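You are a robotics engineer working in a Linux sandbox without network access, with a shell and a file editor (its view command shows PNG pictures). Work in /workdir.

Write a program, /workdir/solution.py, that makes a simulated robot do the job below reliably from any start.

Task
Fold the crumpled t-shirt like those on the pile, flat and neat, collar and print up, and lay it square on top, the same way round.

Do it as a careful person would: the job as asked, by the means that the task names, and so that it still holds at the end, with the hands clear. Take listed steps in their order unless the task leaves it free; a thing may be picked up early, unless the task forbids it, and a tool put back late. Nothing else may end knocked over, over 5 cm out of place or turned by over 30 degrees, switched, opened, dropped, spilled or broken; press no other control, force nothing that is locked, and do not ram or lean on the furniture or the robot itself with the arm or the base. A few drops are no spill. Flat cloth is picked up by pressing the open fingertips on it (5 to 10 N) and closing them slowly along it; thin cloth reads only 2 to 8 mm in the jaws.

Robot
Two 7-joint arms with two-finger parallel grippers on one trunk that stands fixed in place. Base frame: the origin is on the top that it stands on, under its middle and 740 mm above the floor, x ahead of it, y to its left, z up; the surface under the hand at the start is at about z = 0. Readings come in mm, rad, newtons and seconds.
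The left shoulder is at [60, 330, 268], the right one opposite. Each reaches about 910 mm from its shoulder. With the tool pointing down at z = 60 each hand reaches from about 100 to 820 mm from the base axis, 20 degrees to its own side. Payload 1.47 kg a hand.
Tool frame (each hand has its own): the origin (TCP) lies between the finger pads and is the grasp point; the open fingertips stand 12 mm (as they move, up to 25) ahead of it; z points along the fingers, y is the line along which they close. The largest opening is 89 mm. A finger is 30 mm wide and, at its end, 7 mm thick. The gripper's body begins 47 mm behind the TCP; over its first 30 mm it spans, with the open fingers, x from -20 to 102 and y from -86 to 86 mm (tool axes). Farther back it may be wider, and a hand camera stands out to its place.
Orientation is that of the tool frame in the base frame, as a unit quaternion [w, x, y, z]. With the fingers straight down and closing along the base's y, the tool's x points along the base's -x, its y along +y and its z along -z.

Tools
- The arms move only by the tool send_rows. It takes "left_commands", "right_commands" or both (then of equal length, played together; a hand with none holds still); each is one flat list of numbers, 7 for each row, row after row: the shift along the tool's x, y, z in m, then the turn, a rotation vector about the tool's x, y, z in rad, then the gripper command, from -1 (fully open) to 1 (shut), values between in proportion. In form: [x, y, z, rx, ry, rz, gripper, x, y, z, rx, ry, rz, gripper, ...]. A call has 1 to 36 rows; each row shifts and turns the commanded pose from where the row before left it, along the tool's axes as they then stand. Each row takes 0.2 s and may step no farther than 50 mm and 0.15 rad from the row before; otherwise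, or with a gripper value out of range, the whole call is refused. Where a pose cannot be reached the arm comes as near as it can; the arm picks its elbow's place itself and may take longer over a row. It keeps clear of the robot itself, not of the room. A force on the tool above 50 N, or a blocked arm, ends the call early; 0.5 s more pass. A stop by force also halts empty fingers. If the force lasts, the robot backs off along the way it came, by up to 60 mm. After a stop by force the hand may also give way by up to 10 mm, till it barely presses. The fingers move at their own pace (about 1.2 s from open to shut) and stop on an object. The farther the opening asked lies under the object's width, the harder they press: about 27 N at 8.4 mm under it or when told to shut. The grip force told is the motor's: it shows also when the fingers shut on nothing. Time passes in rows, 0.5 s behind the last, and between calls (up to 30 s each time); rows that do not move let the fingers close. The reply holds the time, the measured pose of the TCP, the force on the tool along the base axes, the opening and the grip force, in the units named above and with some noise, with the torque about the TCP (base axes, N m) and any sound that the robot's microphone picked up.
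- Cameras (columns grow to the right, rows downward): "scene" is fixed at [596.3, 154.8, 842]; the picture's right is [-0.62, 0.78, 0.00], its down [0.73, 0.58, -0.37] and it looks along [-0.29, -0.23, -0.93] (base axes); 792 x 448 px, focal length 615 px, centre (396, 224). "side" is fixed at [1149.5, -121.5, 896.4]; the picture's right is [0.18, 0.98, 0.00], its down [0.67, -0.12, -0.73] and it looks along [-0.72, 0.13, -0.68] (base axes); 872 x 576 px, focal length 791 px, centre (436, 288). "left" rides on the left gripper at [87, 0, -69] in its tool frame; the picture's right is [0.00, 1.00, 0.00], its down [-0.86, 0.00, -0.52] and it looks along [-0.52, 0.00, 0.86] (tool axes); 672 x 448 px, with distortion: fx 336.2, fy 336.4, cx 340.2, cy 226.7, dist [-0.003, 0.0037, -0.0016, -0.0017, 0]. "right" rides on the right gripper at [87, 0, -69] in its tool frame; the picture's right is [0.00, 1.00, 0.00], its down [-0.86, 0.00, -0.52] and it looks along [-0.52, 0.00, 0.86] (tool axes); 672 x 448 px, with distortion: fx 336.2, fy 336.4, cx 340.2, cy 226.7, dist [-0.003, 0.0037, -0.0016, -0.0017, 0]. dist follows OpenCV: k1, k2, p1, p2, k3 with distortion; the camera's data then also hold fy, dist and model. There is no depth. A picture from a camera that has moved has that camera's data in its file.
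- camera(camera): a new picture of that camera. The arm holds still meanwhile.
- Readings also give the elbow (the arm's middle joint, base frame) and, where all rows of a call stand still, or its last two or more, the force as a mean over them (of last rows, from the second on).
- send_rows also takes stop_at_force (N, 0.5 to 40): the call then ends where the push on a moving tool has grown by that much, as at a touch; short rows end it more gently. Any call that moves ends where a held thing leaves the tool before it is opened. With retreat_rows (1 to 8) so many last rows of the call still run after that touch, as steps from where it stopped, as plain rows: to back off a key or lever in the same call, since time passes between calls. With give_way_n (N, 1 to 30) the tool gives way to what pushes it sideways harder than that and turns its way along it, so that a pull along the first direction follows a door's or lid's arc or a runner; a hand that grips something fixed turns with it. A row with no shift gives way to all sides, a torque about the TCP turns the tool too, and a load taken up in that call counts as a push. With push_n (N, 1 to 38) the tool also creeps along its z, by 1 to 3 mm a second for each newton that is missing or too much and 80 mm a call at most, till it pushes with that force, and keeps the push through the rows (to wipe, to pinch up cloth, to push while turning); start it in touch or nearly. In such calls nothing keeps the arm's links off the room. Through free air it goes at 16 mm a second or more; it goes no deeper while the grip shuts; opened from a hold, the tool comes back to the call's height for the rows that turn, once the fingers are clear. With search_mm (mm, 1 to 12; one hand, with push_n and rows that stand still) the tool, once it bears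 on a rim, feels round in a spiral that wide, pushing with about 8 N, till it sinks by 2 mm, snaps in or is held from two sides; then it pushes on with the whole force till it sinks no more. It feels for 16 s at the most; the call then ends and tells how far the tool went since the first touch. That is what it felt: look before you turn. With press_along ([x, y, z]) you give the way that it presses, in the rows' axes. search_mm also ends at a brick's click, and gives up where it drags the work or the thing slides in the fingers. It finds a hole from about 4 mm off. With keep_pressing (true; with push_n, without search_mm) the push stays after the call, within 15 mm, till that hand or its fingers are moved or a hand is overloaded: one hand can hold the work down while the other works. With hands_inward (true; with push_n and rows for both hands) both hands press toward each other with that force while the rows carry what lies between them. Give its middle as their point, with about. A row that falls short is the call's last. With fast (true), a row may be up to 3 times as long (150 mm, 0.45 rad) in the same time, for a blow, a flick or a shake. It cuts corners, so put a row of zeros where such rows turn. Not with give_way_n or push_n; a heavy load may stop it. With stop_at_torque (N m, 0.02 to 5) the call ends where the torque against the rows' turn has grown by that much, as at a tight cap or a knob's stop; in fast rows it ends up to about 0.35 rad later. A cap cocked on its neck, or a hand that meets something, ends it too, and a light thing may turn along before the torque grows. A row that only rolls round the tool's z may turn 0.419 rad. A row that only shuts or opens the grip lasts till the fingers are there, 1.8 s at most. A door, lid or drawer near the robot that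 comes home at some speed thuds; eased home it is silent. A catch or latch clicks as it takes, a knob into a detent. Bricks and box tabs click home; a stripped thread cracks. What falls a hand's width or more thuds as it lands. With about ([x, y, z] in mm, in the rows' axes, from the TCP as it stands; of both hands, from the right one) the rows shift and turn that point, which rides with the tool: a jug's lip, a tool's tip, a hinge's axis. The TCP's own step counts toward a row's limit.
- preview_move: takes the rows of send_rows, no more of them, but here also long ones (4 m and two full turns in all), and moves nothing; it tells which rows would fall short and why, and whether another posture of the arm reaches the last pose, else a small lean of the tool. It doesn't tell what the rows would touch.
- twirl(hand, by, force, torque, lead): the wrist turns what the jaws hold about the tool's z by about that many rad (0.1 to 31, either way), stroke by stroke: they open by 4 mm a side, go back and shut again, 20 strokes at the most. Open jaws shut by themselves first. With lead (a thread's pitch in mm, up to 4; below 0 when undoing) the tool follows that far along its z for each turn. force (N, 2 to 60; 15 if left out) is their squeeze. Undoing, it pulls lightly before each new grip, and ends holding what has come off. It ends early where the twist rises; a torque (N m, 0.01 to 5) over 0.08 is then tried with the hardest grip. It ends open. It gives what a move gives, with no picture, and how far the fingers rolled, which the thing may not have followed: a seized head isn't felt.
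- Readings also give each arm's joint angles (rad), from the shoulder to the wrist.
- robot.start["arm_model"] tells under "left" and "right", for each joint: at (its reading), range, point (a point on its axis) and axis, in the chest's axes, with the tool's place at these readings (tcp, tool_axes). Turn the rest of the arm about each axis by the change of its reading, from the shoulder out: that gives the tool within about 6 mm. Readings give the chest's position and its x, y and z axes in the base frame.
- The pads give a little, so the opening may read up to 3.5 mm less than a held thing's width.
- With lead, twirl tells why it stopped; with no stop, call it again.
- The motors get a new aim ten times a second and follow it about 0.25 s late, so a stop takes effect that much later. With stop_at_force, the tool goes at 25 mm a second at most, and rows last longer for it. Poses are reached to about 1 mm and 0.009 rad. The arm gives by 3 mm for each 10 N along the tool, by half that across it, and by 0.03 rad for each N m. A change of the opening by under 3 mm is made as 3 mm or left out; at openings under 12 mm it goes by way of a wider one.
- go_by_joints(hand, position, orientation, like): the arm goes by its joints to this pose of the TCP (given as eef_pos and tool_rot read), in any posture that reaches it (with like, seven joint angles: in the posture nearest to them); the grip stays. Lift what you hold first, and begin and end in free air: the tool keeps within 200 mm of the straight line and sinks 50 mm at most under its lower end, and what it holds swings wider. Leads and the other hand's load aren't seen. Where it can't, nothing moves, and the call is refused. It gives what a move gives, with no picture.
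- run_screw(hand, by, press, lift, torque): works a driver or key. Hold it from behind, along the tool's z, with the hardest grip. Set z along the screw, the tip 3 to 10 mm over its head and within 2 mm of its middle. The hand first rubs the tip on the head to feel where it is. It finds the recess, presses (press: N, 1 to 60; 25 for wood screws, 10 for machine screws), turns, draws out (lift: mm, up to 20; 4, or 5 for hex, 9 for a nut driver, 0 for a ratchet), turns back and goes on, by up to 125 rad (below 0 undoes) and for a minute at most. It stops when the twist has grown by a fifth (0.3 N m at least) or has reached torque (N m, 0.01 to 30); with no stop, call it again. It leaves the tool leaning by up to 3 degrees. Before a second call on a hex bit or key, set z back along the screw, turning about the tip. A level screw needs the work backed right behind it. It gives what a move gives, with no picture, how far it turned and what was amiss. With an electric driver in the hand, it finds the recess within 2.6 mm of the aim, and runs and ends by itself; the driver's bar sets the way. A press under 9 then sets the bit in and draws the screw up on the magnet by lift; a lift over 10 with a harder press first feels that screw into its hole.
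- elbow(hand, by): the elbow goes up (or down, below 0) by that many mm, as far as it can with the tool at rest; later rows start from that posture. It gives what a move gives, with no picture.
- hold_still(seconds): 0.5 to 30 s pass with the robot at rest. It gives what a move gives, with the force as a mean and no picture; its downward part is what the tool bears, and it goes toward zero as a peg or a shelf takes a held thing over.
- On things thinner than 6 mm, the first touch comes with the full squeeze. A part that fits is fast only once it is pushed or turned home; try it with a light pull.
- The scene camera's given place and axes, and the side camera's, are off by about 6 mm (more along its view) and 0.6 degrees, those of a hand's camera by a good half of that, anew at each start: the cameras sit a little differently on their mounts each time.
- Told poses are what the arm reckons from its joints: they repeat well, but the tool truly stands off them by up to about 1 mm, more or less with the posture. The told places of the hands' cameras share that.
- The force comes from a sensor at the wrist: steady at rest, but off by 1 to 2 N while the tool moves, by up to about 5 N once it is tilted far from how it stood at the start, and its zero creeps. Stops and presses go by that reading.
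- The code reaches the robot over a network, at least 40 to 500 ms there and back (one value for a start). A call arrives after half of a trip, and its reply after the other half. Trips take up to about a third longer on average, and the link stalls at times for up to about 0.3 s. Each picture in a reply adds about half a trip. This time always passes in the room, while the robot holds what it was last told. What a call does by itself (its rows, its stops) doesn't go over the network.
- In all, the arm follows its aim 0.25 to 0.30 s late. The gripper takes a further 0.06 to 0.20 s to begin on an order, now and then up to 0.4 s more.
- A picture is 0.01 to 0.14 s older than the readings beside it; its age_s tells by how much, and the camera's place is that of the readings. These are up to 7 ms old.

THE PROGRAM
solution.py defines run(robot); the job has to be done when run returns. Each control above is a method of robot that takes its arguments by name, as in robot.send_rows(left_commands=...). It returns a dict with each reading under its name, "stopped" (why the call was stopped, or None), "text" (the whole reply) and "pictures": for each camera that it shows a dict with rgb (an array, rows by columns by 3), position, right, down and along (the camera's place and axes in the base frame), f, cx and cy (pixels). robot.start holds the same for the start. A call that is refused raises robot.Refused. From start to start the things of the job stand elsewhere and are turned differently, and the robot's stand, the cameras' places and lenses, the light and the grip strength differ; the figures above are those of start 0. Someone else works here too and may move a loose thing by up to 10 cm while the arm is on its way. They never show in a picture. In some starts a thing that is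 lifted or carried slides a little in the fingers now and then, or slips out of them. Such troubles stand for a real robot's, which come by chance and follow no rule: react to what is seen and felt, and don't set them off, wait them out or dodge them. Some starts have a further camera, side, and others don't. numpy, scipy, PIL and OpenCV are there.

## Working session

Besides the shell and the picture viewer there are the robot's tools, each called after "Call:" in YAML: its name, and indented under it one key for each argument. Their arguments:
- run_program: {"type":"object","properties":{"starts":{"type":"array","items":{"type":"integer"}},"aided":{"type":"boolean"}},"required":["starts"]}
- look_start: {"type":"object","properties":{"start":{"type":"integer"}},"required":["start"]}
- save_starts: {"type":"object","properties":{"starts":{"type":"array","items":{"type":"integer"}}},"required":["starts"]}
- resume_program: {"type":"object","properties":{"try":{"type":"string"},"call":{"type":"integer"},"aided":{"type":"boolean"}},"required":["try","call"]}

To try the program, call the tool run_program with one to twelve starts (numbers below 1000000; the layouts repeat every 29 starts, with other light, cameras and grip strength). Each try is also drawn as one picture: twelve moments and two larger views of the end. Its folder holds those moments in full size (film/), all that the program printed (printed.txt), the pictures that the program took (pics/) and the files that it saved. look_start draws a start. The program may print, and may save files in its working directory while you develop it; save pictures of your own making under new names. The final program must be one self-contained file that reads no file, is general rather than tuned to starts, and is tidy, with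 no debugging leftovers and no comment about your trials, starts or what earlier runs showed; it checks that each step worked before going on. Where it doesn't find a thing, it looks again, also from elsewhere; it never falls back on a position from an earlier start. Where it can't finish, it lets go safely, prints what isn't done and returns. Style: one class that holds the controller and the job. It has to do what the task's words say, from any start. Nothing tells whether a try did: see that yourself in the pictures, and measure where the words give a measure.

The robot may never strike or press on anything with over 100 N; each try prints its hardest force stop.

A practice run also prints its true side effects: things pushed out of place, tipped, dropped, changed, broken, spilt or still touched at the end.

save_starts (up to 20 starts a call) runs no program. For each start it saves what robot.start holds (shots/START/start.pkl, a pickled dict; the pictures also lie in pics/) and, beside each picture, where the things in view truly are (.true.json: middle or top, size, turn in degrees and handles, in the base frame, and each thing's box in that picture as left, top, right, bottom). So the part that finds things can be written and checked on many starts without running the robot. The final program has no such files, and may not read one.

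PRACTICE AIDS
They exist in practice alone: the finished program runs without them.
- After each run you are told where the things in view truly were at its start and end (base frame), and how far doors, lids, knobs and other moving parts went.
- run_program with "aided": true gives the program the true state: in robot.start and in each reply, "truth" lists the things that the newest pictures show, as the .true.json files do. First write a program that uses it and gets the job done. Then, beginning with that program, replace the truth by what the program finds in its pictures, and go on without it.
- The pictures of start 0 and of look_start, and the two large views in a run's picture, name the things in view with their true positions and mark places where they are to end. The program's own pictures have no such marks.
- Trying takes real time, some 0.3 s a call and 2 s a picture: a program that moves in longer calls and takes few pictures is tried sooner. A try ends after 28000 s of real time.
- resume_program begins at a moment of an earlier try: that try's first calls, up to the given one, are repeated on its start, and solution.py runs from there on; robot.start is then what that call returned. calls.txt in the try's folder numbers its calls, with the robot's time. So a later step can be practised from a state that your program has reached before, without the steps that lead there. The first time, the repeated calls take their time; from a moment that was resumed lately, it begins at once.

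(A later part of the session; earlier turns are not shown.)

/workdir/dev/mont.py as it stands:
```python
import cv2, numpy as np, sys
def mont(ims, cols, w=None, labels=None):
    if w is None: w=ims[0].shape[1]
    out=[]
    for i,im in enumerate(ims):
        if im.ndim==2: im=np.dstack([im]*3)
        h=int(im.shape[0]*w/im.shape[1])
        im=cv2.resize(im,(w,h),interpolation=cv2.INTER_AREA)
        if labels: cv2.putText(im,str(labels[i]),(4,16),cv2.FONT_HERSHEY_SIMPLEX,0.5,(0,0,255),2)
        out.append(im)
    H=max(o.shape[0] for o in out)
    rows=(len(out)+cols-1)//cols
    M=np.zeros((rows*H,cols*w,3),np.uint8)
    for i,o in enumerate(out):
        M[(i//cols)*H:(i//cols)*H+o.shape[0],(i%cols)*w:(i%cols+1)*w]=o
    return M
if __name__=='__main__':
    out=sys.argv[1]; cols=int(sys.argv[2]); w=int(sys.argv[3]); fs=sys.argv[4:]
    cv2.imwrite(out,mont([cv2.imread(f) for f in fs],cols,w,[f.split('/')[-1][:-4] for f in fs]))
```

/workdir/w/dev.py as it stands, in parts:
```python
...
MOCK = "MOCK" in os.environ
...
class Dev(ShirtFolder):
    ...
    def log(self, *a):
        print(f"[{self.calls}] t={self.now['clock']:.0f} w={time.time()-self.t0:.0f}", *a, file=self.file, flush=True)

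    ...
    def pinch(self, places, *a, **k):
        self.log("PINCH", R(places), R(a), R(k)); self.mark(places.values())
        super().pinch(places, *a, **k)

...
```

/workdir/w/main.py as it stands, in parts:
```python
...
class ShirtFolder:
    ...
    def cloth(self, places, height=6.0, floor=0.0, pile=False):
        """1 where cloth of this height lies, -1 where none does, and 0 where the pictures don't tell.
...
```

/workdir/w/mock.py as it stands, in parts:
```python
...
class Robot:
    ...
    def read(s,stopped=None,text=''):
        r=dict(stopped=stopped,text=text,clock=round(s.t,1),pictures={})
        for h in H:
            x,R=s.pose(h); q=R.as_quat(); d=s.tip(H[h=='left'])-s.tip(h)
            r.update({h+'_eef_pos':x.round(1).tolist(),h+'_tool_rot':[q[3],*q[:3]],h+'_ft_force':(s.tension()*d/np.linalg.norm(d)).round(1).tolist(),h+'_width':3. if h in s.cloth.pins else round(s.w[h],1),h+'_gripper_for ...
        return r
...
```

```bash
cd /workdir/w; cat dev.py var.py mk.sh build.sh; ls . ../dev; wc -l ../dev/mock*.py
```

```text
# ======================= development wrapper =======================
import time, traceback, functools, os
MOCK = "MOCK" in os.environ


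def R(x):
    if isinstance(x, dict): return {k[0] if k in HANDS else k: R(v) for k, v in x.items()}
    if isinstance(x, (list, tuple)): return [R(v) for v in x]
    if isinstance(x, np.ndarray): return R(x.tolist())
    if isinstance(x, complex): return f"{azimuth(x):.1f}deg" if abs(abs(x) - 1) < 1e-6 else (round(x.real), round(x.imag))
    if isinstance(x, float): return round(float(x), 1)
    return x


class Dev(ShirtFolder):
    def __init__(self, robot):
        super().__init__(robot)
        self.file, self.t0, self.calls, self.stage, self.top = open("log.txt", "a"), time.time(), 0, "", None
        self.has_side = "side" in robot.start["pictures"] or getattr(robot, "has_side", False)

    def log(self, *a):
        print(f"[{self.calls}] t={self.now['clock']:.0f} w={time.time()-self.t0:.0f}", *a, file=self.file, flush=True)

    def call(self, name, **kw):
        if self.now["clock"] > P.get("limit", 1e9): raise TimeoutError("dev limit")
        try:
            reply = super().call(name, **kw)
        finally:
            self.calls += 1
        if name != "camera":
            self.log("    ", name[:4], (reply["stopped"] or "")[:70], *[f"|{h[0]} {np.round(self.state(h)).astype(int).tolist()} w={self.width(h)} F={reply[h+'_ft_force']} q={np.round(reply[h+'_joint angles'],1).tolist()}" for h in HANDS])
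            for line in reply.get("text", "").split("\n"):
                if any(k in line for k in ("reach", "sound", "short", "slip")): self.log("    !", line[:300])
        for t in reply.get("truth", []):
            if "work" in t["name"] and name == "camera":
                self.log("   truth", np.round(t["own_corners"]).astype(int).tolist(), np.round(t["neck"]).astype(int).tolist(), {k: v for k, v in t.items() if k not in ("own_corners", "neck", "name", "box")})
        return reply

    def snap(self, tag):
        if self.has_side and not MOCK and P.get("snaps", True):
            try: self.call("camera", camera="side"); self.log("SIDE", self.stage, tag)
            except RuntimeError: self.has_side = False

    def view(self, hands=HANDS):
        super().view(hands)
        G = patch(-50, 1000, -650, 750, 2.0)[::-1, ::-1]
        top, best = np.zeros(G.shape + (3,), np.float32), np.full(G.shape, 1e9)
        z = {"stack": 16, "inspect": 55}.get(self.stage, 6)
        for h, v in zip(hands, self.views):
            u, w, _ = self.project(v, solid(G, z)); u, w = u.astype("f"), w.astype("f")
            rgb = cv2.remap(v["rgb"].astype("f") / self.white[h], u, w, cv2.INTER_LINEAR)
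            d = abs(G - flat(v["position"])) + 1e4 * (cv2.remap(v["clear"], u, w, cv2.INTER_NEAREST) < 0.5) + 1e5 * (rgb.max(2) == 0)
            rgb[d > 1e4] *= 0.6
            top[d < best], best = rgb[d < best], np.minimum(d, best)
        self.top = np.clip(np.maximum(top[..., ::-1], 0) ** 0.8 * 235, 0, 255).astype(np.uint8).copy()
        self.name = f"v{self.calls:03d}_{self.stage}.jpg"
        if self.pile: self.line(world(self.pile, PILE_MIDDLE + np.array([180 + 140j, 180 - 140j, -180 - 140j, -180 + 140j, 180 + 140j])), (0, 200, 0))
        if self.brink: self.line(world(self.brink, np.array([-1500j, 1500j])), (0, 200, 200))
        self.mark([])

    @staticmethod
    def px(p): return int(round((750 - p.imag) / 2)), int(round((1000 - p.real) / 2))

    def line(self, pts, colour):
        for a, b in zip(pts[:-1], pts[1:]): cv2.line(self.top, self.px(a), self.px(b), colour, 1)

    def mark(self, points, colour=(0, 0, 255)):
        if self.top is not None:
            for p in points: cv2.circle(self.top, self.px(p), 2, colour, -1)
            cv2.imwrite(self.name, self.top, [cv2.IMWRITE_JPEG_QUALITY, 92])

    def pinch(self, places, *a, **k):
        self.log("PINCH", R(places), R(a), R(k)); self.mark(places.values())
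        super().pinch(places, *a, **k)

    def move(self, paths, *a, **k):
        if len(paths) == 2:
            t = self.tracks(paths, 47.0); gap = self.clearance(t["left"], t["right"]).min()
            if gap < 20: self.log("GAP", round(gap))
        super().move(paths, *a, **k)

    def carry(self, ways, **k):
        super().carry(ways, **k)
        if k.get("rest"): self.snap("hang")

    def release(self, hands, *a, **k):
        if self.stage in ("tuck", "stack"): self.snap("laid")
        super().release(hands, *a, **k)


def traced(name):
    def method(self, *a, **k):
        result = getattr(super(Dev, self), name)(*a, **k)
        self.log("  ", name.upper(), R(result))
        return result
    setattr(Dev, name, method)


def staged(name):
    def method(self, *a, **k):
        outer, self.stage = self.stage, name; self.log("=====", name)
        try:
            result = getattr(ShirtFolder, name)(self, *a, **k)
        except RuntimeError as e:
            self.log("FAILED", e); self.snap("failed")
            raise
        if name in ("open_out", "change_hands"): self.stage = outer
        if name == "stack": self.log("SIZE", R(self.size))
        if name == "inspect": self.snap("end")
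        return result
    setattr(Dev, name, method)


for _n in ("prints", "border", "corner", "stretch", "squared", "find_pile"): traced(_n)
for _n in ("survey", "open_out", "change_hands", "lay_out", "halve", "tuck", "stack", "inspect", "recover"): staged(_n)
_plan = ShirtFolder.plan
def _logged_plan(self, *a):
    r = _plan(self, *a); self.log("   PLAN", R(r))
    import pickle
    self.__dict__.setdefault("plans", []).append((self.stage, self.pile, self.brink, *a, r)); pickle.dump(self.plans, open("plans.pkl", "wb"))
    return r
Dev.plan = _logged_plan


def run(robot):
    x = Dev(robot)
    key = round(robot.start["pictures"]["scene"]["position"][0]) if "scene" in robot.start["pictures"] else 0
    P.update(VARIANTS.get(key, {}))
    x.log("variant", key, P)
    print("variant", VARIANTS.get(key, {}))
    try:
        MAIN(x)
    except Exception:
        x.log(traceback.format_exc()); print(traceback.format_exc())
    print("clock", x.now["clock"], "stage", x.stage, R(getattr(x, "size", None)))

VARIANTS = {}
P["limit"] = 330
PATIENCE = 60
MAIN = lambda x: x.work()
#!/bin/bash
cd /workdir/w; ./build.sh
echo "$@" | tr ' ' '\n' | OMP_NUM_THREADS=1 OPENBLAS_NUM_THREADS=1 xargs -P 2 -I{} sh -c 'python3 mock.py ../solution.py {} 2>&1 | grep -v "^variant" | tr "\n" " " | cut -c1-700; echo'
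#!/bin/bash
cd /workdir/w; python3 - <<'P'
m=open('main.py').read(); m=m[:m.rindex('def run(robot)')]
open('../solution.py','w').write(m+open('dev.py').read()+open('var.py').read())
P
.:
a.txt
b.txt
build.sh
core.py
dev.py
exp1.py
m.png
main.py
main_v1.py
mk.sh
mock
mock.py
var.py

../dev:
base.py
e1.py
e2.py
e3.py
geo.py
kin.py
layouts.json
m.png
m_scene.png
m_side.png
m_top.png
mont.py
ortho.py
show.py
sides.py
t1.py
t2.py
t3.py
top.txtwc: '../dev/mock*.py': No such file or directory
```

```bash
cd /workdir/w; cat mock.py; ls mock/0 mock/13 mock/2; grep -v "^\S* t=[0-9]* w=[0-9]*      " mock/0/log.txt | cut -c1-220
```

```text
"""Kinematic robot + single-layer PBD cloth, for logic tests only."""
import sys, os, json, pickle, numpy as np, cv2
from scipy.spatial.transform import Rotation as Rot
exec(open('/workdir/dev/kin.py').read())
H=('left','right')
os.environ['MOCK']='1'
OUT=np.array([(238,0),(238,400),(288,380),(365,510),(200,625),(143,647),(72,685),(0,665)],float)
def inside(poly,P): return np.array([cv2.pointPolygonTest(poly.astype(np.float32),(float(p[0]),float(p[1])),True) for p in P])
class Cloth:
    def __init__(s,c,rng):
        poly=np.vstack([OUT,(OUT*[-1,1])[-2::-1]]); s.poly=poly
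        xs=np.r_[-365,-322,-280,np.linspace(-238,238,15),280,322,365]; ys=np.linspace(0,685,20); s.xs,s.ys=xs,ys
        G=np.stack(np.meshgrid(xs,ys,indexing='ij'),-1); d=inside(poly,G.reshape(-1,2)).reshape(G.shape[:2]); ok=d>-14
        idx=-np.ones(ok.shape,int); idx[ok]=np.arange(ok.sum()); s.uv=G[ok]; s.idx=idx
        s.groups=[]
        for (di,dj,k) in ((1,0,1),(0,1,1),(1,1,.5),(1,-1,.5),(2,0,.03),(0,2,.03)):
            E={}
            for i in range(len(xs)):
                for j in range(len(ys)):
                    a,b=i+di,j+dj
                    if 0<=a<len(xs) and 0<=b<len(ys) and ok[i,j] and ok[a,b]: E.setdefault(((i//max(di,1)) if di else (j//dj))%2,[]).append((idx[i,j],idx[a,b]))
            for e in E.values():
                e=np.array(e); s.groups.append((e[:,0],e[:,1],np.linalg.norm(s.uv[e[:,0]]-s.uv[e[:,1]],axis=1),k))
        T=[]
        for i in range(len(xs)-1):
            for j in range(len(ys)-1):
                q=[v for v in (idx[i,j],idx[i+1,j],idx[i+1,j+1],idx[i,j+1]) if v>=0]
                if len(q)>=3: T.append(q[:3])
                if len(q)==4: T.append([q[0],q[2],q[3]])
        s.T=np.array(T)
        u=s.uv-[0,320]; a=rng.uniform(0,6.28); R=np.array([[np.cos(a),-np.sin(a)],[np.sin(a),np.cos(a)]])
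        tri=lambda x,p: np.abs((x+p/2)%(2*p)-p)-p/2
        f=np.c_[tri(u[:,0]+rng.uniform(-80,80),170),tri(u[:,1]+rng.uniform(-80,80),190)]
        s.x=np.c_[f@R.T+c,2+rng.uniform(0.3,1,len(u))*np.maximum(0,100-0.8*np.linalg.norm(f,axis=1))]; s.v=s.x*0; s.pins={}; s.quiet=99
        near=lambda p:int(np.argmin(np.linalg.norm(s.uv-p,axis=1)))
        s.marks=[near(p) for p in ((238,0),(-238,0),(-365,510),(365,510),(0,665))]
    def at(s,u,v):
        i=np.searchsorted(s.xs,u)-1; j=np.searchsorted(s.ys,v)-1; a=(u-s.xs[i])/(s.xs[i+1]-s.xs[i]); b=(v-s.ys[j])/(s.ys[j+1]-s.ys[j]); X=lambda p,q:s.x[s.idx[i+p,j+q]]
        return (1-a)*(1-b)*X(0,0)+a*(1-b)*X(1,0)+(1-a)*b*X(0,1)+a*b*X(1,1)
    def step(s,dt,tips,floor):
        if not s.pins and s.quiet>12: return
        x0=s.x.copy(); s.v[:,2]-=9810*dt*0.35; s.v*=0.85; x=s.x+s.v*dt
        f=floor(x0); f=np.where(x0[:,2]<f-45,-1e4,f)
        for it in range(5):
            for h,(ii,off,geo) in s.pins.items():
                d=x-tips[h]; n=np.linalg.norm(d,axis=1)+1e-9; x=tips[h]+d*np.minimum(1,geo/n)[:,None]
            for a,b,l,k in s.groups:
                d=x[b]-x[a]; n=np.sqrt((d*d).sum(1))+1e-9; c=d*(k*0.5*(1-l/n))[:,None]; x[a]+=c; x[b]-=c
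                for h,(ii,off,geo) in s.pins.items(): x[ii]=tips[h]+off
            pen=f+2-x[:,2]; m=pen>0; x[m,2]=f[m]+2
            t=x[m,:2]-x0[m,:2]; n=np.linalg.norm(t,axis=1)+1e-9; x[m,:2]-=t*np.minimum(1,1.5*np.minimum(pen[m],3)/n)[:,None]
        s.v=(x-x0)/dt; s.x=x; s.quiet=0 if s.pins else s.quiet+1
class Refused(Exception): pass
class Robot:
    Refused=Refused
    def __init__(s,n,seed=0):
        st=pickle.load(open(f'/workdir/shots/{n}/start.pkl','rb')); s.st=st; s.L=json.load(open('/workdir/dev/layouts.json'))[str(n%29)]
        s.arm={h:Arm(st,h) for h in H}; s.q={h:np.array(st[h+'_joint angles']) for h in H}; s.w={h:89. for h in H}; s.t=0; s.n=0; s.short=[]
        s.cloth=Cloth(np.array(s.L['heap']),np.random.default_rng(seed+n))
        a=np.radians(90 if s.L['ang']==0 else 45 if s.L['ang']==45 else 0); s.u=np.array([np.cos(a),np.sin(a)]); s.v=np.array([s.u[1],-s.u[0]])
        a=np.radians(s.L['yaw']); s.pu=np.array([np.cos(a),np.sin(a)]); s.pv=np.array([s.pu[1],-s.pu[0]]); s.pc=np.array(s.L['pile'],float)
        s.start=dict(st); s.start.update(s.read()); pass
        s.start['pictures']={c:s.render(c) for c in st['pictures']}
    def floor(s,x):
        d=x[:,:2]-s.pc; m=np.minimum(143-np.abs(d@s.pu),186-np.abs(d@s.pv))
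        return np.where(x[:,:2]@s.v>s.L['edge'],-740,np.clip(m+20,0,20)*2)
    def pose(s,h): x,X,_,_=s.arm[h].fk(s.q[h]); return x,Rot.from_matrix(X)
    def tip(s,h): x,R=s.pose(h); return x+R.apply([0,0,24])
    def tension(s):
        p=s.cloth.pins
        if len(p)<2: return 0
        return max(0,np.linalg.norm(s.tip('left')-s.tip('right'))-np.linalg.norm(s.cloth.uv[p['left'][0][0]]-s.cloth.uv[p['right'][0][0]])-5)*0.15
    def read(s,stopped=None,text=''):
        r=dict(stopped=stopped,text=text,clock=round(s.t,1),pictures={})
        for h in H:
            x,R=s.pose(h); q=R.as_quat(); d=s.tip(H[h=='left'])-s.tip(h)
            r.update({h+'_eef_pos':x.round(1).tolist(),h+'_tool_rot':[q[3],*q[:3]],h+'_ft_force':(s.tension()*d/np.linalg.norm(d)).round(1).tolist(),h+'_width':3. if h in s.cloth.pins else round(s.w[h],1),h+'_gripper_force':0,h+'_joint angles':s.q[h].tolist(),h+'_elbow':s.arm[h].fk(s.q[h])[2][3].tolist()})
        return r
    def truth(s):
        x=s.cloth.x[s.cloth.marks]
        return [dict(name='blue work t-shirt',centre=s.cloth.x.mean(0).tolist(),own_corners=x[:4].tolist(),neck=x[4].tolist(),lies_open=0),dict(name='folded blue t-shirt',centre=[*s.pc,29],yaw=s.L['yaw'])]
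    def advance(s,old,n=5):
        new={h:s.tip(h) for h in H}
        for k in range(1,n+1): s.cloth.step(0.04,{h:old[h]+(new[h]-old[h])*k/n for h in H},s.floor)
        s.t+=0.04*n
    def setgrip(s,h,g):
        w=44.5*(1-g); c=s.cloth
        if w<1 and s.w[h]>=1:
            t=s.tip(h); d=np.linalg.norm(c.x-t,axis=1); ii=np.argsort(d); ii=ii[d[ii]<max(d.min()+4,22)]
            if d.min()<34: c.pins[h]=(ii,(c.x[ii]-t)*0.8,np.min([np.linalg.norm(c.uv-c.uv[i],axis=1) for i in ii],0)+d[ii].max()); c.quiet=0
        if w>8: c.pins.pop(h,None)
        s.w[h]=w
    def send_rows(s,left_commands=None,right_commands=None,stop_at_force=None,push_n=None,fast=False,dry=False,**kw):
        C={h:np.array(c).reshape(-1,7) for h,c in zip(H,(left_commands,right_commands)) if c is not None}; N={len(c) for c in C.values()}; m=3 if fast else 1
        if len(N)!=1 or not 1<=max(N)<=36: raise Refused('rows %s'%N)
        for c in C.values():
            if not dry and (np.linalg.norm(c[:,:3],axis=1).max()>0.05*m or np.linalg.norm(c[:,3:6],axis=1).max()>0.15*m) or np.abs(c[:,6]).max()>1 or not np.isfinite(c).all(): raise Refused('step')
        P={h:s.pose(h) for h in C}; text=''; stopped=None; T0=s.tension(); q0=dict(s.q)
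        if push_n:
            for h in C:
                t=s.tip(h); P[h]=(P[h][0]+[0,0,max(s.floor(t[None])[0]+3-t[2],-60)],P[h][1])
        for k in range(max(N)):
            old={h:s.tip(h) for h in H}
            for h,c in C.items():
                x,R=P[h]; P[h]=(x+R.apply(c[k,:3]*1000),R*Rot.from_rotvec(c[k,3:6]))
                s.q[h],e=s.arm[h].ik(*P[h],s.q[h]+0.2*(s.arm[h].seed(P[h][0])-s.q[h])*[1,0,1,0,0,0,0],iters=30,margin=0.0)
                if e>0.02: text+=f'{h} hand out of reach row {k} {e:.2f} {s.q[h].round(2)}\n'
                if dry: continue
                s.setgrip(h,c[k,6]); t=s.tip(h)
                if t[2]<s.floor(t[None])[0]-6: stopped='force'; text+='hit'
            if text and not dry: s.short.append(text)
            if dry:
                if text: break
                continue
            s.advance(old)
            if s.tension()-T0>(stop_at_force or 50): stopped='force'
            if text or stopped: break
        if dry: s.q=q0; return dict(text=text or 'every row is in reach',stopped=None)
        s.advance({h:s.tip(h) for h in H},12); s.n+=1
        return s.read(stopped,text)
    def preview_move(s,**kw): return s.send_rows(dry=True,**kw)
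    def go_by_joints(s,hand,position,orientation,like=None):
        w,x,y,z=orientation; q,e=s.arm[hand].ik(np.array(position),Rot.from_quat([x,y,z,w]),like if like is not None else s.q[hand],iters=150)
        if e>0.02: raise Refused('cannot reach')
        old={h:s.tip(h) for h in H}; s.q[hand]=q; s.advance(old,75); s.n+=1; return s.read()
    def hold_still(s,seconds): s.advance({h:s.tip(h) for h in H},int(seconds*25)); s.n+=1; return s.read()
    def render(s,c):
        if c not in s.st['pictures']: raise Refused('no camera')
        p=dict(s.st['pictures'][c]); p.pop('dist',None)
        if c in H:
            x,R=s.pose(c); p.update(position=x+R.apply([87,0,-69]),right=R.apply([0,1,0]),down=R.apply([-.857,0,-.515]),along=R.apply([-.515,0,.857]))
        M=np.array([p['right'],p['down'],p['along']]); o=np.array(p['position']); h,w=p['rgb'].shape[:2]
        U,V=np.meshgrid(np.arange(w),np.arange(h)); D=np.dstack([(U-p['cx'])/p['f'],(V-p['cy'])/p.get('fy',p['f']),np.ones((h,w))])@M
        hit=lambda z:(o+D*((z-o[2])/np.minimum(D[...,2:],-1e-3)))[...,:2]
        im=np.full((h,w,3),(120,117,120),np.uint8); g=hit(0); im[(g@s.v<s.L['edge'])&(g@s.v>s.L['edge']-850)&(np.abs(g@s.u)<1200)]=(215,212,205)
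        for z in (2,20,40):
            g=hit(z)-s.pc; a,b=g@s.pu,g@s.pv; im[(np.abs(a)<137)&(np.abs(b-3)<175)]=(55,80,125) if z==40 else (35,50,80)
        im[(np.abs(a)<80)&(np.abs(b-8)<18)]=(225,225,225); im[(np.abs(a)<92)&(np.abs(b-41)<6)]=(220,130,70)
        cl=s.cloth; Y=(cl.x-o)@M.T; px=np.c_[Y[:,0]/Y[:,2]*p['f']+p['cx'],Y[:,1]/Y[:,2]*p.get('fy',p['f'])+p['cy']]
        X=cl.x[cl.T]; n=np.cross(X[:,1]-X[:,0],X[:,2]-X[:,0]); front=(n*(o-X[:,0])).sum(1)>0; uv=cl.uv[cl.T].mean(1)
        for i in np.argsort(X[:,:,2].mean(1)-np.abs(uv[:,0])*0.01+uv[:,1]*0.01):
            if Y[cl.T[i],2].min()<30: continue
            col=(55,80,125)
            cv2.fillConvexPoly(im,(px[cl.T[i]]*8).astype(np.int32),col,cv2.LINE_AA,3)
        for v0,v1,col in ((478,512,(225,225,225)),(454,466,(220,130,70))):
            for u0 in range(-85,85,17):
                Q=np.array([cl.at(*q) for q in ((u0,v0),(u0+17,v0),(u0+17,v1),(u0,v1))]); Z=(Q-o)@M.T
                if Z[:,2].min()>30 and np.cross(Q[1]-Q[0],Q[3]-Q[0])@(o-Q[0])>0:
                    cv2.fillConvexPoly(im,(np.c_[Z[:,0]/Z[:,2]*p['f']+p['cx'],Z[:,1]/Z[:,2]*p.get('fy',p['f'])+p['cy']]*8).astype(np.int32),col,cv2.LINE_AA,3)
        if c in H:
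            for sg in (-1,1):
                k=s.w[c]/89; cv2.fillConvexPoly(im,np.array([(340+sg*145*k,284),(340+sg*(145*k+35),284),(340+sg*(200*k+120),448),(340+sg*190*k,448),(340+sg*130*k,345)],np.int32),(35,33,30))
        p['rgb']=im; return p
    def camera(s,camera):
        p=s.render(camera); s.n+=1; cv2.imwrite(f'pics/{s.n:03d}_{camera}.png',p['rgb'][...,::-1]); s.t+=0.2
        return dict(pictures={camera:p},stopped=None,text='')
if __name__=='__main__':
    src=open(sys.argv[1]).read()
    for n in sys.argv[2:]:
        d=f'/workdir/w/mock/{n}'; os.system(f'rm -rf {d}; mkdir -p {d}/pics'); os.chdir(d)
        r=Robot(int(n)); g={'__name__':'solution'}; exec(compile(src,sys.argv[1],'exec'),g); g['run'](r)
        d=r.cloth.x[:,:2]-r.pc; a,b=d@r.pu,d@r.pv
        print('==',n,'t=%.0f'%r.t,'u %.0f..%.0f v %.0f..%.0f'%(a.min(),a.max(),b.min(),b.max()),'short',r.short[:3],flush=True)
mock/0:
log.txt
pics
plans.pkl
v004_survey.jpg
v010_open_out.jpg
v017_open_out.jpg
v028_open_out.jpg
v036_lay_out.jpg
v043_change_hands.jpg
v051_lay_out.jpg

mock/13:
log.txt
pics
plans.pkl
v004_survey.jpg
v007_survey.jpg
v010_open_out.jpg
v016_open_out.jpg
v023_open_out.jpg
v034_open_out.jpg
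v042_lay_out.jpg
v049_change_hands.jpg
v057_lay_out.jpg

mock/2:
log.txt
pics
plans.pkl
v004_survey.jpg
v010_open_out.jpg
v017_open_out.jpg
v028_open_out.jpg
v039_open_out.jpg
v050_open_out.jpg
v061_open_out.jpg
[0] t=0 w=0 variant 596 {'inset': 26, 'run': 110, 'halve_w': 42, 'halve_pull': 3.5, 'tuck_w': 62, 'tuck_pull': 4.5, 'tuck_in': 22, 'turn_z': 255, 'stack_w': 64, 'stack_in': 35, 'stack_end': 24, 'stack_f': 8, 'stack_ridge
[0] t=0 w=0 ===== survey
[4] t=6 w=1    PRINTS [[(535, 422), '-178.0deg']]
[4] t=6 w=1    FIND_PILE True
[4] t=6 w=2 ===== lay_out
[4] t=6 w=2 ===== open_out
[6] t=10 w=3    PLAN [0.0, [(474, -192), '60.0deg']]
[10] t=20 w=4    CORNER [(595, 75), 57.1]
[10] t=20 w=4 PINCH {'r': (595, 75)} [57.1] {}
[13] t=26 w=5    PLAN [1.1, [(594, 78), '-90.0deg']]
[13] t=26 w=5 GAP -5
[17] t=38 w=6    CORNER [(624, -93), -90.1]
[17] t=38 w=6 PINCH {'l': (624, -93)} [-90.1] {}
[21] t=48 w=8    STRETCH 637.8
[21] t=48 w=8    PLAN [4.5, [(192, 0), '180.0deg']]
[21] t=48 w=8    PLAN [7.2, [(780, 0), '26.0deg']]
[28] t=58 w=9    CORNER [(504, -156), -169.0]
[28] t=58 w=9    CORNER [(464, -252), 132.9]
[28] t=58 w=9    CORNER [(416, 227), -125.5]
[28] t=58 w=9 PINCH {'l': (504, -156)} [-169.0] {}
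[30] t=63 w=10 GAP -60
[32] t=68 w=11    STRETCH 455.3
[32] t=68 w=11    PLAN [41.2, [(480, -126), '14.0deg']]
[33] t=71 w=11 GAP -9
[36] t=75 w=13    PRINTS []
[36] t=75 w=13 ===== change_hands
[36] t=75 w=13    PLAN [199.5, [(342, -114), '-90.0deg']]
[36] t=75 w=13    PLAN [21.4, [(336, -156), '-108.0deg']]
[36] t=75 w=13 GAP 5
[37] t=81 w=13 GAP 16
[43] t=91 w=15    CORNER [(467, -194), 120.2]
[43] t=91 w=15    CORNER [(252, -130), 24.4]
[43] t=91 w=15 PINCH {'l': (467, -194), 'r': (252, -130)} [{'l': 120.2, 'r': 24.4}] {}
[43] t=91 w=15 GAP -17
[45] t=97 w=15 GAP -11
[47] t=101 w=16    STRETCH 455.0
[48] t=104 w=16 GAP -9
[51] t=108 w=17    PRINTS []
[51] t=108 w=17 FAILED the shirt doesn't come to lie with its print up
[51] t=108 w=17 ===== recover
[52] t=110 w=17 GAP -9
```

```bash
cd /workdir; python3 dev/mont.py /tmp/a.png 4 420 w/mock/0/v*.jpg; cat dev/show.py
```

```text
import sys,re,glob,cv2,os
sys.path.insert(0,'/workdir/dev')
from mont import mont
# show.py out cols width kind(v|s|b) filter runs...
out,cols,w,kind,flt=sys.argv[1],int(sys.argv[2]),int(sys.argv[3]),sys.argv[4],sys.argv[5]
ims=[];labs=[]
for run in sys.argv[6:]:
    d=f'/workdir/runs/{run}'; items=[]
    tags=[(int(l[1:l.index(']')]),l.split('SIDE ')[1].strip()) for l in open(d+'/log.txt') if ' SIDE ' in l]
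    fs=sorted(glob.glob(d+'/pics/*_side.png'))[-len(tags):] if tags else []
    if kind in 'sb': items+=[(k,t,f) for (k,t),f in zip(tags,fs)]
    if kind in 'vb': items+=[(int(os.path.basename(f)[1:4]),'v '+os.path.basename(f)[5:-4],f) for f in glob.glob(d+'/v*.jpg')]
    for k,t,f in sorted(items):
        if re.search(flt,t):
            im=cv2.imread(f); ims.append(cv2.resize(im,(700,int(700*im.shape[0]/im.shape[1])))); labs.append(f"{run.split('start')[1]}:{k} {t}")
cv2.imwrite(out,mont(ims,cols,w,labs))
```

View /tmp/a.png

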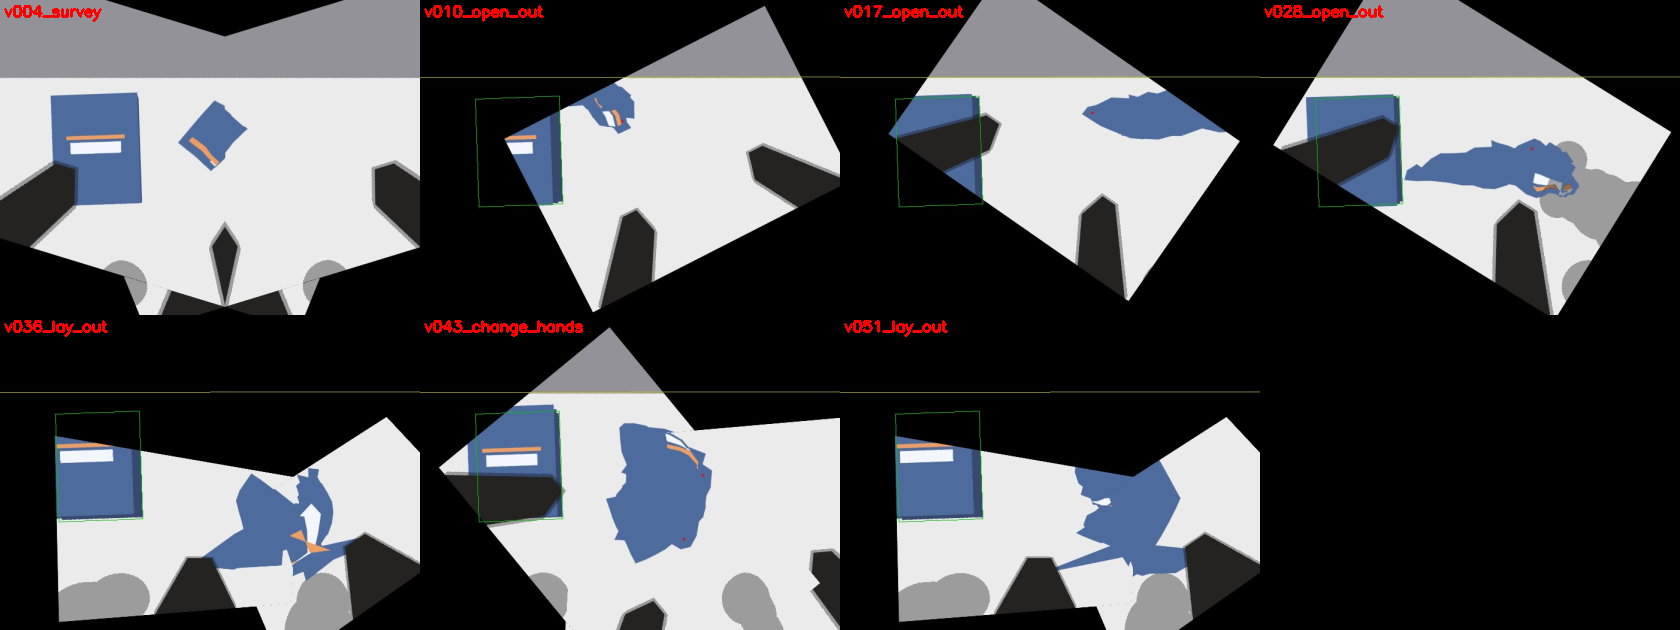

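```bash
cd /workdir/w; python3 - <<'E'
s=open('dev.py').read()
s=s.replace("""        super().pinch(places, *a, **k)
""","""        super().pinch(places, *a, **k)
        if MOCK: self.log("   HELD", {h: np.round(self.robot.cloth.uv[p[0]]).astype(int).tolist() for h, p in self.robot.cloth.pins.items()})
""")
open('dev.py','w').write(s)
E
./mk.sh 0 13 17 2 15 6; for n in 0 13 17 2 15 6; do echo "#### $n"; grep -E "HELD|STRETCH|FAILED|change_h" mock/$n/log.txt | cut -c1-200; done; cat /tmp/h.py
```

```text
Starting over: the shirt doesn't come to lie with its print up clock 110.2 stage recover None == 0 t=110 u -763..-329 v -351..130 short [] 

Starting over: the shirt doesn't come to lie with its print up clock 120.0 stage recover None == 13 t=120 u -774..-447 v -157..314 short [] 

Starting over: the shirt doesn't come to lie with its print up clock 115.8 stage recover None == 17 t=116 u -628..-163 v -356..142 short [] 

Starting over: the corners of the hem are not found clock 127.8 stage recover None == 2 t=128 u -751..-187 v -401..120 short [] 

Starting over: a hand fell short of its goal clock 72.5 stage recover None == 15 t=73 u -366..-223 v -155..4 short ['left hand out of reach row 10 0.03 [-2.11 -0.57  2.24  1.07 -2.7  -1.66  3.05]\n', 'left hand out of reach row 0 0.10 [-2.37 -0.39  2.75  1.03 -3.   -1.66  3.05]\n', 'left hand out of reach row 0 0.14 [-2.48 -0.26  2.91  1.08 -3.05 -1.66  3.05]\n'] 

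Starting over: a corner of the hem is not in sight clock 97.2 stage recover None == 6 t=98 u -393..-202 v -107..258 short [] 

#### 0
[12] t=25 w=4    HELD {'left': [[204, 0], [34, 0], [-136, 0], [34, 216], [-136, 216], [204, 613], [-136, 361], [204, 216], [-136, 613]], 'right': [[238, 397], [322, 469], [34, 433]]}
[19] t=43 w=6    HELD {'right': [[238, 397], [322, 469], [34, 433]], 'left': [[-170, 0]]}
[21] t=48 w=7    STRETCH 637.8
[30] t=63 w=9    HELD {'right': [[238, 397], [322, 469], [34, 433]], 'left': [[204, 180]]}
[32] t=68 w=10    STRETCH 455.3
[36] t=75 w=11 ===== change_hands
[45] t=97 w=14    HELD {'left': [[280, 433]], 'right': [[238, 216], [170, 216]]}
[47] t=101 w=15    STRETCH 455.0
[51] t=108 w=16 FAILED the shirt doesn't come to lie with its print up
#### 13
[18] t=30 w=6    HELD {'left': [[-204, 36], [136, 433], [-68, 36], [-204, 433], [136, 36], [136, 288], [-68, 288], [-204, 324], [136, 324]], 'right': [[-34, 649], [102, 649]]}
[25] t=48 w=8    HELD {'right': [[-34, 649], [102, 649]], 'left': [[238, 0], [-34, 36], [102, 0], [-238, 36], [-238, 0]]}
[27] t=54 w=9    STRETCH 729.8
[36] t=69 w=12    HELD {'right': [[-34, 649], [102, 649]], 'left': [[34, 433]]}
[38] t=73 w=12    STRETCH 455.0
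[42] t=80 w=14 ===== change_hands
[51] t=104 w=16    HELD {'left': [[170, 649], [-102, 649], [-34, 649], [68, 685], [-68, 649]], 'right': [[0, 397]]}
[53] t=111 w=17    STRETCH 455.1
[57] t=118 w=19 FAILED the shirt doesn't come to lie with its print up
#### 17
[12] t=25 w=4    HELD {'left': [[204, 469], [68, 469], [-136, 72]], 'right': [[-322, 433], [238, 0], [-322, 505]]}
[19] t=42 w=7    HELD {'right': [[-322, 433], [238, 0], [-322, 505]], 'left': [[204, 577]]}
[21] t=47 w=7    STRETCH 592.1
[30] t=63 w=10    HELD {'right': [[-322, 433], [238, 0], [-322, 505]], 'left': [[-204, 72], [-204, 0]]}
[32] t=68 w=10    STRETCH 455.2
[36] t=75 w=12 ===== change_hands
[45] t=100 w=15    HELD {'left': [[-322, 541], [238, 0]], 'right': [[-204, 108], [-238, 108], [-204, 36]]}
[47] t=106 w=15    STRETCH 500.5
[51] t=114 w=17 FAILED the shirt doesn't come to lie with its print up
#### 2
[12] t=25 w=4    HELD {'left': [[34, 649], [204, 469], [204, 72], [204, 288], [-136, 288]], 'right': [[-365, 505], [-238, 613]]}
[19] t=43 w=6    HELD {'right': [[-365, 505], [-238, 613]], 'left': [[102, 36], [204, 0], [170, 0]]}
[21] t=48 w=7    STRETCH 730.0
[30] t=64 w=9    HELD {'right': [[-365, 505], [-238, 613]], 'left': [[322, 505]]}
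[32] t=69 w=10    STRETCH 729.9
[41] t=85 w=12    HELD {'right': [[-365, 505], [-238, 613]], 'left': [[34, 36], [-34, 36], [0, 36]]}
[43] t=90 w=13    STRETCH 683.8
[52] t=105 w=15    HELD {'right': [[-365, 505], [-238, 613]], 'left': [[280, 541], [280, 505]]}
[54] t=110 w=16    STRETCH 683.8
[63] t=126 w=18    HELD {'right': [[-365, 505], [-238, 613]], 'left': [[-68, 36], [-34, 36]]}
[63] t=126 w=18 FAILED the corners of the hem are not found
[63] t=126 w=18 FAILED the corners of the hem are not found
#### 15
[12] t=25 w=4    HELD {'left': [[-68, 324], [-204, 324], [-204, 180], [136, 324], [-68, 685], [136, 577], [-68, 577], [-204, 577], [136, 180], [-68, 180]], 'right': [[-170, 0], [170, 36], [238, 36], [
[19] t=43 w=7    HELD {'right': [[-170, 0], [170, 36], [238, 36], [34, 36], [280, 505], [280, 433]], 'left': [[-322, 505]]}
[21] t=47 w=7    STRETCH 592.2
[30] t=63 w=10    HELD {'right': [[-170, 0], [170, 36], [238, 36], [34, 36], [280, 505], [280, 433]], 'left': [[-204, 144], [102, 541], [102, 613], [-136, 144], [68, 324], [-136, 180], [68, 613]]}
[34] t=68 w=10 FAILED a hand fell short of its goal
[34] t=68 w=10 FAILED a hand fell short of its goal
#### 6
[12] t=25 w=4    HELD {'left': [[-322, 541], [34, 541], [-136, 324], [204, 324], [34, 324]], 'right': [[-136, 0], [-68, 0], [136, 36], [0, 0], [-204, 0]]}
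[19] t=42 w=7    HELD {'right': [[-136, 0], [-68, 0], [136, 36], [0, 0], [-204, 0]], 'left': [[-68, 649], [0, 649], [-136, 649]]}
[21] t=47 w=7    STRETCH 683.8
[30] t=65 w=10    HELD {'right': [[-136, 0], [-68, 0], [136, 36], [0, 0], [-204, 0]], 'left': [[68, 180], [-204, 180], [136, 180], [68, 108]]}
[32] t=71 w=11    STRETCH 455.4
[36] t=78 w=12 ===== change_hands
[43] t=94 w=14 FAILED a corner of the hem is not in sight
[43] t=94 w=14 FAILED a corner of the hem is not in sight
import glob,re,json,sys,numpy as np
N=['H0','H1','S2','S3','N']
for f in sorted(glob.glob(f'runs/{sys.argv[1]}_*/log.txt')):
    L=open(f).read().split('\n'); print(f); tips={}; w={}; T=None
    for i,l in enumerate(L):
        m=re.findall(r'\|(\w) \[(-?\d+), (-?\d+), (-?\d+).*?\] w=([\d.]+)',l)
        for h,x,y,z,ww in m: tips[h]=np.array([int(x),int(y),int(z)]); w[h]=float(ww)
        if ' truth ' in l:
            c=json.loads(l[l.index('[['):l.index(']]')+2]); n=json.loads(l[l.index(']]')+3:l.index('{')]); T=np.array(c+[n])
        def near(p,flat=False):
            d=np.linalg.norm((T-p)[:,:2 if flat else 3],axis=1); k=np.argsort(d); return f'{N[k[0]]}:{d[k[0]]:.0f}/{N[k[1]]}:{d[k[1]]:.0f}'
        if 'PINCH' in l:
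            for h,x,y in re.findall(r"'(\w)': \((-?\d+), (-?\d+)\)",l.split('}')[0]): print('   ',l.split(' w=')[0],'pinch',h,(x,y),near(np.array([int(x),int(y),0])))
        if 'SIDE' in l and 'hang' in l: print('   ',l.split(' w=')[0],'HANG',*[f'{h} {near(tips[h])} w={w[h]}' for h in 'lr'],'span %.0f'%np.linalg.norm(tips['l']-tips['r']),'z',T[:,2])
        if 'FAILED' in l or 'FIND_HEM' in l or '====' in l: print('   ',l[:130])
```

```bash
cd /workdir; python3 /tmp/h.py 012 2>&1 | cut -c1-250 | head -120
```

```text
runs/012_start0/log.txt
    [0] t=0 w=0 ===== survey
    [4] t=8 w=10 ===== open_out
    [10] t=26 pinch r ('532', '-158') S2:2/N:85
    [17] t=54 pinch l ('666', '-68') H0:14/S3:204
    [23] t=76 HANG l H0:6/H1:428 w=3.5 r S2:8/N:307 w=5.1 span 746 z [530 237 531 118 259]
    [28] t=88 w=1142    FIND_HEM None
    [28] t=88 w=1142 FAILED the shirt is not in sight
    [29] t=88 w=1149 ===== recover
runs/012_start13/log.txt
    [0] t=0 w=0 ===== survey
    [12] t=21 w=30 ===== open_out
    [22] t=38 w=268 FAILED a hand fell short of its goal
    [23] t=38 w=274 ===== recover
    [24] t=39 w=291 ===== open_out
    [34] t=51 w=493 FAILED a hand fell short of its goal
    [35] t=51 w=498 ===== recover
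    [36] t=52 w=511 ===== open_out
    [45] t=62 w=626 FAILED a hand fell short of its goal
    [46] t=62 w=631 ===== recover
    [47] t=63 w=645 ===== open_out
    [55] t=72 w=743 FAILED a hand fell short of its goal
    [56] t=72 w=747 ===== recover
    [57] t=73 w=758 ===== open_out
    [65] t=81 w=851 FAILED a hand fell short of its goal
    [66] t=81 w=858 ===== recover
runs/012_start14/log.txt
    [0] t=0 w=0 ===== survey
    [4] t=7 w=13 ===== open_out
    [10] t=28 pinch r ('389', '-171') S3:15/H0:46
    [17] t=52 pinch l ('270', '-116') H1:53/S2:63
    [20] t=67 w=882 FAILED the cloth left the left hand
    [21] t=67 w=885 ===== recover
    [22] t=69 w=902 ===== open_out
    [26] t=84 pinch l ('264', '-136') H1:29/S2:50
    [32] t=108 HANG l S2:25/H1:31 w=4.1 r S3:9/N:353 w=4.1 span 682 z [264 520 533 530 442]
    [37] t=118 w=1472    FIND_HEM None
    [37] t=118 pinch l ('580', '142') H0:35/S2:179
    [43] t=142 HANG l S2:227/N:328 w=4.8 r S3:9/N:347 w=4.1 span 524 z [107 192 313 531 324]
    [48] t=152 w=1888    FIND_HEM None
    [48] t=152 pinch r ('458', '191') H0:33/N:154
    [54] t=172 HANG l S2:231/N:332 w=4.3 r H0:31/H1:394 w=4.3 span 500 z [517 268 312  84 215]
    [59] t=183 w=2329    FIND_HEM None
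    [59] t=183 pinch l ('443', '147') S3:32/H1:113
    [65] t=204 HANG l S3:32/N:346 w=2.8 r H0:30/H1:356 w=4.3 span 539 z [522 224   9 523 189]
    [70] t=214 w=2569    FIND_HEM None
    [70] t=214 pinch r ('360', '262') S2:139/N:168
    [72] t=227 w=2698 FAILED the hem doesn't come to lie flat
    [73] t=227 w=2703 ===== recover
runs/012_start17/log.txt
    [0] t=0 w=0 ===== survey
    [4] t=7 w=11 ===== open_out
    [10] t=25 pinch r ('571', '-145') S2:7/N:84
    [17] t=47 pinch l ('626', '-38') H0:21/S3:202
    [23] t=70 HANG l H0:27/H1:333 w=4.4 r S2:4/N:286 w=6.4 span 656 z [525 277 537  93 266]
    [28] t=80 w=1067    FIND_HEM None
    [28] t=80 w=1067 FAILED the shirt is not in sight
    [29] t=80 w=1072 ===== recover
runs/012_start2/log.txt
    [0] t=0 w=0 ===== survey
    [4] t=8 w=13 ===== open_out
    [10] t=26 pinch r ('460', '-133') H1:12/S3:103
    [17] t=53 pinch l ('474', '39') S3:120/N:139
    [23] t=76 HANG l S3:136/N:200 w=3.6 r H1:25/H0:441 w=2.4 span 747 z [199 522 165 402 356]
    [28] t=87 w=1040    FIND_HEM None
    [28] t=87 pinch l ('476', '11') S2:15/H0:75
    [34] t=105 HANG l S2:13/N:345 w=3.6 r H1:27/H0:439 w=2.4 span 545 z [ 96 520 535   3 192]
    [39] t=116 w=1293    FIND_HEM None
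    [39] t=116 pinch r ('392', '-45') H0:160/S3:271
    [45] t=136 HANG l S2:12/N:346 w=3.6 r H0:157/S3:365 w=4.1 span 660 z [384 219 535 188 251]
    [50] t=147 w=1566    FIND_HEM None
    [50] t=147 pinch l ('553', '-67') S3:12/H1:188
    [56] t=169 HANG l S3:17/N:356 w=4.3 r H0:166/S3:416 w=2.8 span 416 z [389 111  19 536 187]
    [61] t=180 w=1877    FIND_HEM None
    [61] t=180 pinch r ('382', '162') S2:80/N:189
    [63] t=194 w=2011 FAILED the hem doesn't come to lie flat
    [64] t=194 w=2018 ===== recover
runs/012_start21/log.txt
    [0] t=0 w=0 ===== survey
    [4] t=7 w=11 ===== open_out
    [10] t=29 pinch r ('348', '-143') H1:18/H0:46
    [17] t=59 pinch l ('248', '-45') S3:38/N:179
    [23] t=84 HANG l S3:27/N:323 w=3.7 r H1:69/H0:367 w=3.1 span 740 z [288 467  77 511 241]
    [28] t=95 w=1140    FIND_HEM None
    [28] t=95 pinch l ('341', '-233') S2:17/H0:238
    [34] t=115 HANG l S2:16/N:342 w=4.1 r H1:75/H0:370 w=3.1 span 576 z [170 462 539  13 194]
    [39] t=125 w=1401    FIND_HEM None
    [39] t=125 pinch r ('338', '46') N:138/S3:159
    [45] t=147 HANG l S2:15/N:335 w=4.1 r N:163/S3:235 w=2.0 span 487 z [  2  58 540 304 492]
    [50] t=157 w=1687    FIND_HEM None
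    [50] t=157 pinch l ('308', '76') H1:141/H0:145
    [56] t=179 HANG l H0:157/S3:341 w=3.1 r N:143/S3:228 w=2.0 span 499 z [380 178  81 402 419]
    [61] t=189 w=1954    FIND_HEM None
    [61] t=189 pinch r ('374', '81') S2:28/S3:209
    [63] t=206 w=2098 FAILED the hem doesn't come to lie flat
    [64] t=206 w=2104 ===== recover
runs/012_start23/log.txt
    [0] t=0 w=0 ===== survey
    [4] t=7 w=10 ===== open_out
    [10] t=24 pinch r ('387', '-116') S2:22/H1:88
    [17] t=46 pinch l ('332', '54') H0:28/S3:179
    [23] t=66 HANG l H0:32/H1:435 w=3.6 r S2:18/N:346 w=3.6 span 747 z [549 252 531  87 218]
    [28] t=76 w=949    FIND_HEM None
    [28] t=76 pinch l ('434', '-53') S3:25/H1:177
    [34] t=100 HANG l S3:19/N:350 w=3.6 r S2:17/N:335 w=3.6 span 647 z [ 42  69 520 529 422]
    [39] t=109 w=1291    FIND_HEM [[(608, -206), '-162.0deg'], 229.0]
    [42] t=114 w=1322 ===== lay_out
    [42] t=114 pinch l ('525', '-12') H0:20/N:389
    [42] t=114 pinch r ('652', '-414') H1:29/S2:328
    [46] t=132 w=1446 FAILED the cloth left the left hand
    [47] t=132 w=1448 ===== recover
runs/012_start24/log.txt
    [0] t=0 w=0 ===== survey
    [4] t=7 w=10 ===== open_out
    [10] t=24 pinch r ('445', '-128') H1:22/H0:115
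    [17] t=48 pinch l ('404', '-7') S3:94/N:135
    [23] t=69 HANG l S3:78/N:195 w=5.5 r H1:25/H0:410 w=3.2 span 677 z [225 519 152 459 346]
    [28] t=78 w=1026    FIND_HEM None
    [28] t=78 pinch l ('608', '489') S3:43/N:64
    [34] t=104 HANG l S3:106/N:199 w=7.2 r H1:25/H0:409 w=3.2 span 724 z [227 518 159 442 360]
```

```bash
cd /workdir; ls runs | tr '\n' ' '; echo; for d in runs/00[1-9]* runs/010* runs/012*; do f=$d/log.txt; [ -f $f ] || f=$d/printed.txt; echo "$d $(grep -o 't=[0-9.]* w=[0-9.]*' $f | tail -1) calls=$(wc -l < $d/calls.txt) $(tail -1 $d/calls.txt | cut -c1-60)"; done; nproc
```

```text
003_start18 004_start0 005_start0 005_start17 005_start23 005_start29 006_start0 006_start13 006_start17 006_start23 006_start25 006_start26 006_start29 007_start29 008_start0 010_start0 010_start13 010_start17 010_start23 010_start26 010_start29 010_start42 010_start46 010_start52 010_start55 010_start58 010_start81 011_start1 011_start12 011_start16 011_start18 011_start19 011_start2 011_start21 011_start24 011_start25 011_start27 011_start8 011_start9 012_start0 012_start13 012_start14 012_start17 012_start2 012_start21 012_start23 012_start24 012_start25 012_start5 012_start6 012_start7 
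runs/003_start18  calls= 
runs/004_start0  calls=13 13 26.5 s camera
runs/005_start0  calls=46 46 87.3 s camera
runs/005_start17  calls=46 46 74.4 s camera
runs/005_start23  calls=60 60 99.2 s camera
runs/005_start29  calls=46 46 71.7 s camera
runs/006_start0  calls=50 50 132.8 s camera
runs/006_start13  calls=50 50 123.1 s camera
runs/006_start17  calls=50 50 126.8 s camera
runs/006_start23  calls=50 50 123.4 s camera
runs/006_start25  calls=50 50 135.0 s camera
runs/006_start26  calls=25 25 22.9 s preview_move
runs/006_start29  calls=50 50 109.9 s camera
runs/007_start29  calls=5 5 19.4 s hold_still
runs/008_start0  calls=5 5 20.3 s hold_still
runs/010_start0 t=257 w=3008 calls=108 108 258.4 s camera
runs/010_start13 t=100 w=1544 calls=41 41 100.3 s camera
runs/010_start17 t=176 w=2626 calls=71 71 175.7 s camera
runs/010_start23 t=102 w=1625 calls=41 41 102.5 s camera
runs/010_start26 t=164 w=2317 calls=75 75 165.0 s camera
runs/010_start29 t=7 w=10 calls=4 4 7.4 s camera
runs/010_start42 t=296 w=3333 calls=122 122 297.6 s camera
runs/010_start46 t=287 w=3239 calls=124 124 287.4 s camera
runs/010_start52 t=256 w=3106 calls=119 119 257.3 s camera
runs/010_start55 t=257 w=3005 calls=108 108 257.9 s camera
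runs/010_start58 t=308 w=3260 calls=126 126 309.4 s camera
runs/010_start81 t=244 w=3061 calls=108 108 244.6 s camera
runs/012_start0 t=90 w=1159 calls=30 30 90.1 s send_rows
runs/012_start13 t=82 w=873 calls=67 67 82.2 s send_rows
runs/012_start14 t=230 w=2731 calls=74 74 230.4 s send_rows
runs/012_start17 t=81 w=1080 calls=30 30 81.0 s send_rows
runs/012_start2 t=197 w=2046 calls=65 65 197.4 s send_rows
runs/012_start21 t=210 w=2129 calls=65 65 209.6 s send_rows
runs/012_start23 t=134 w=1461 calls=48 48 134.5 s send_rows
runs/012_start24 t=195 w=2158 calls=65 65 194.9 s send_rows
runs/012_start25 t=87 w=1104 calls=30 30 86.8 s send_rows
runs/012_start5 t=175 w=1951 calls=65 65 175.2 s send_rows
runs/012_start6 t=180 w=1928 calls=65 65 180.0 s send_rows
runs/012_start7 t=136 w=1942 calls=45 45 135.7 s send_rows
2grep: runs/003_start18/printed.txt: No such file or directory
bash: runs/003_start18/calls.txt: No such file or directory
tail: cannot open 'runs/003_start18/calls.txt' for reading: No such file or directory
```

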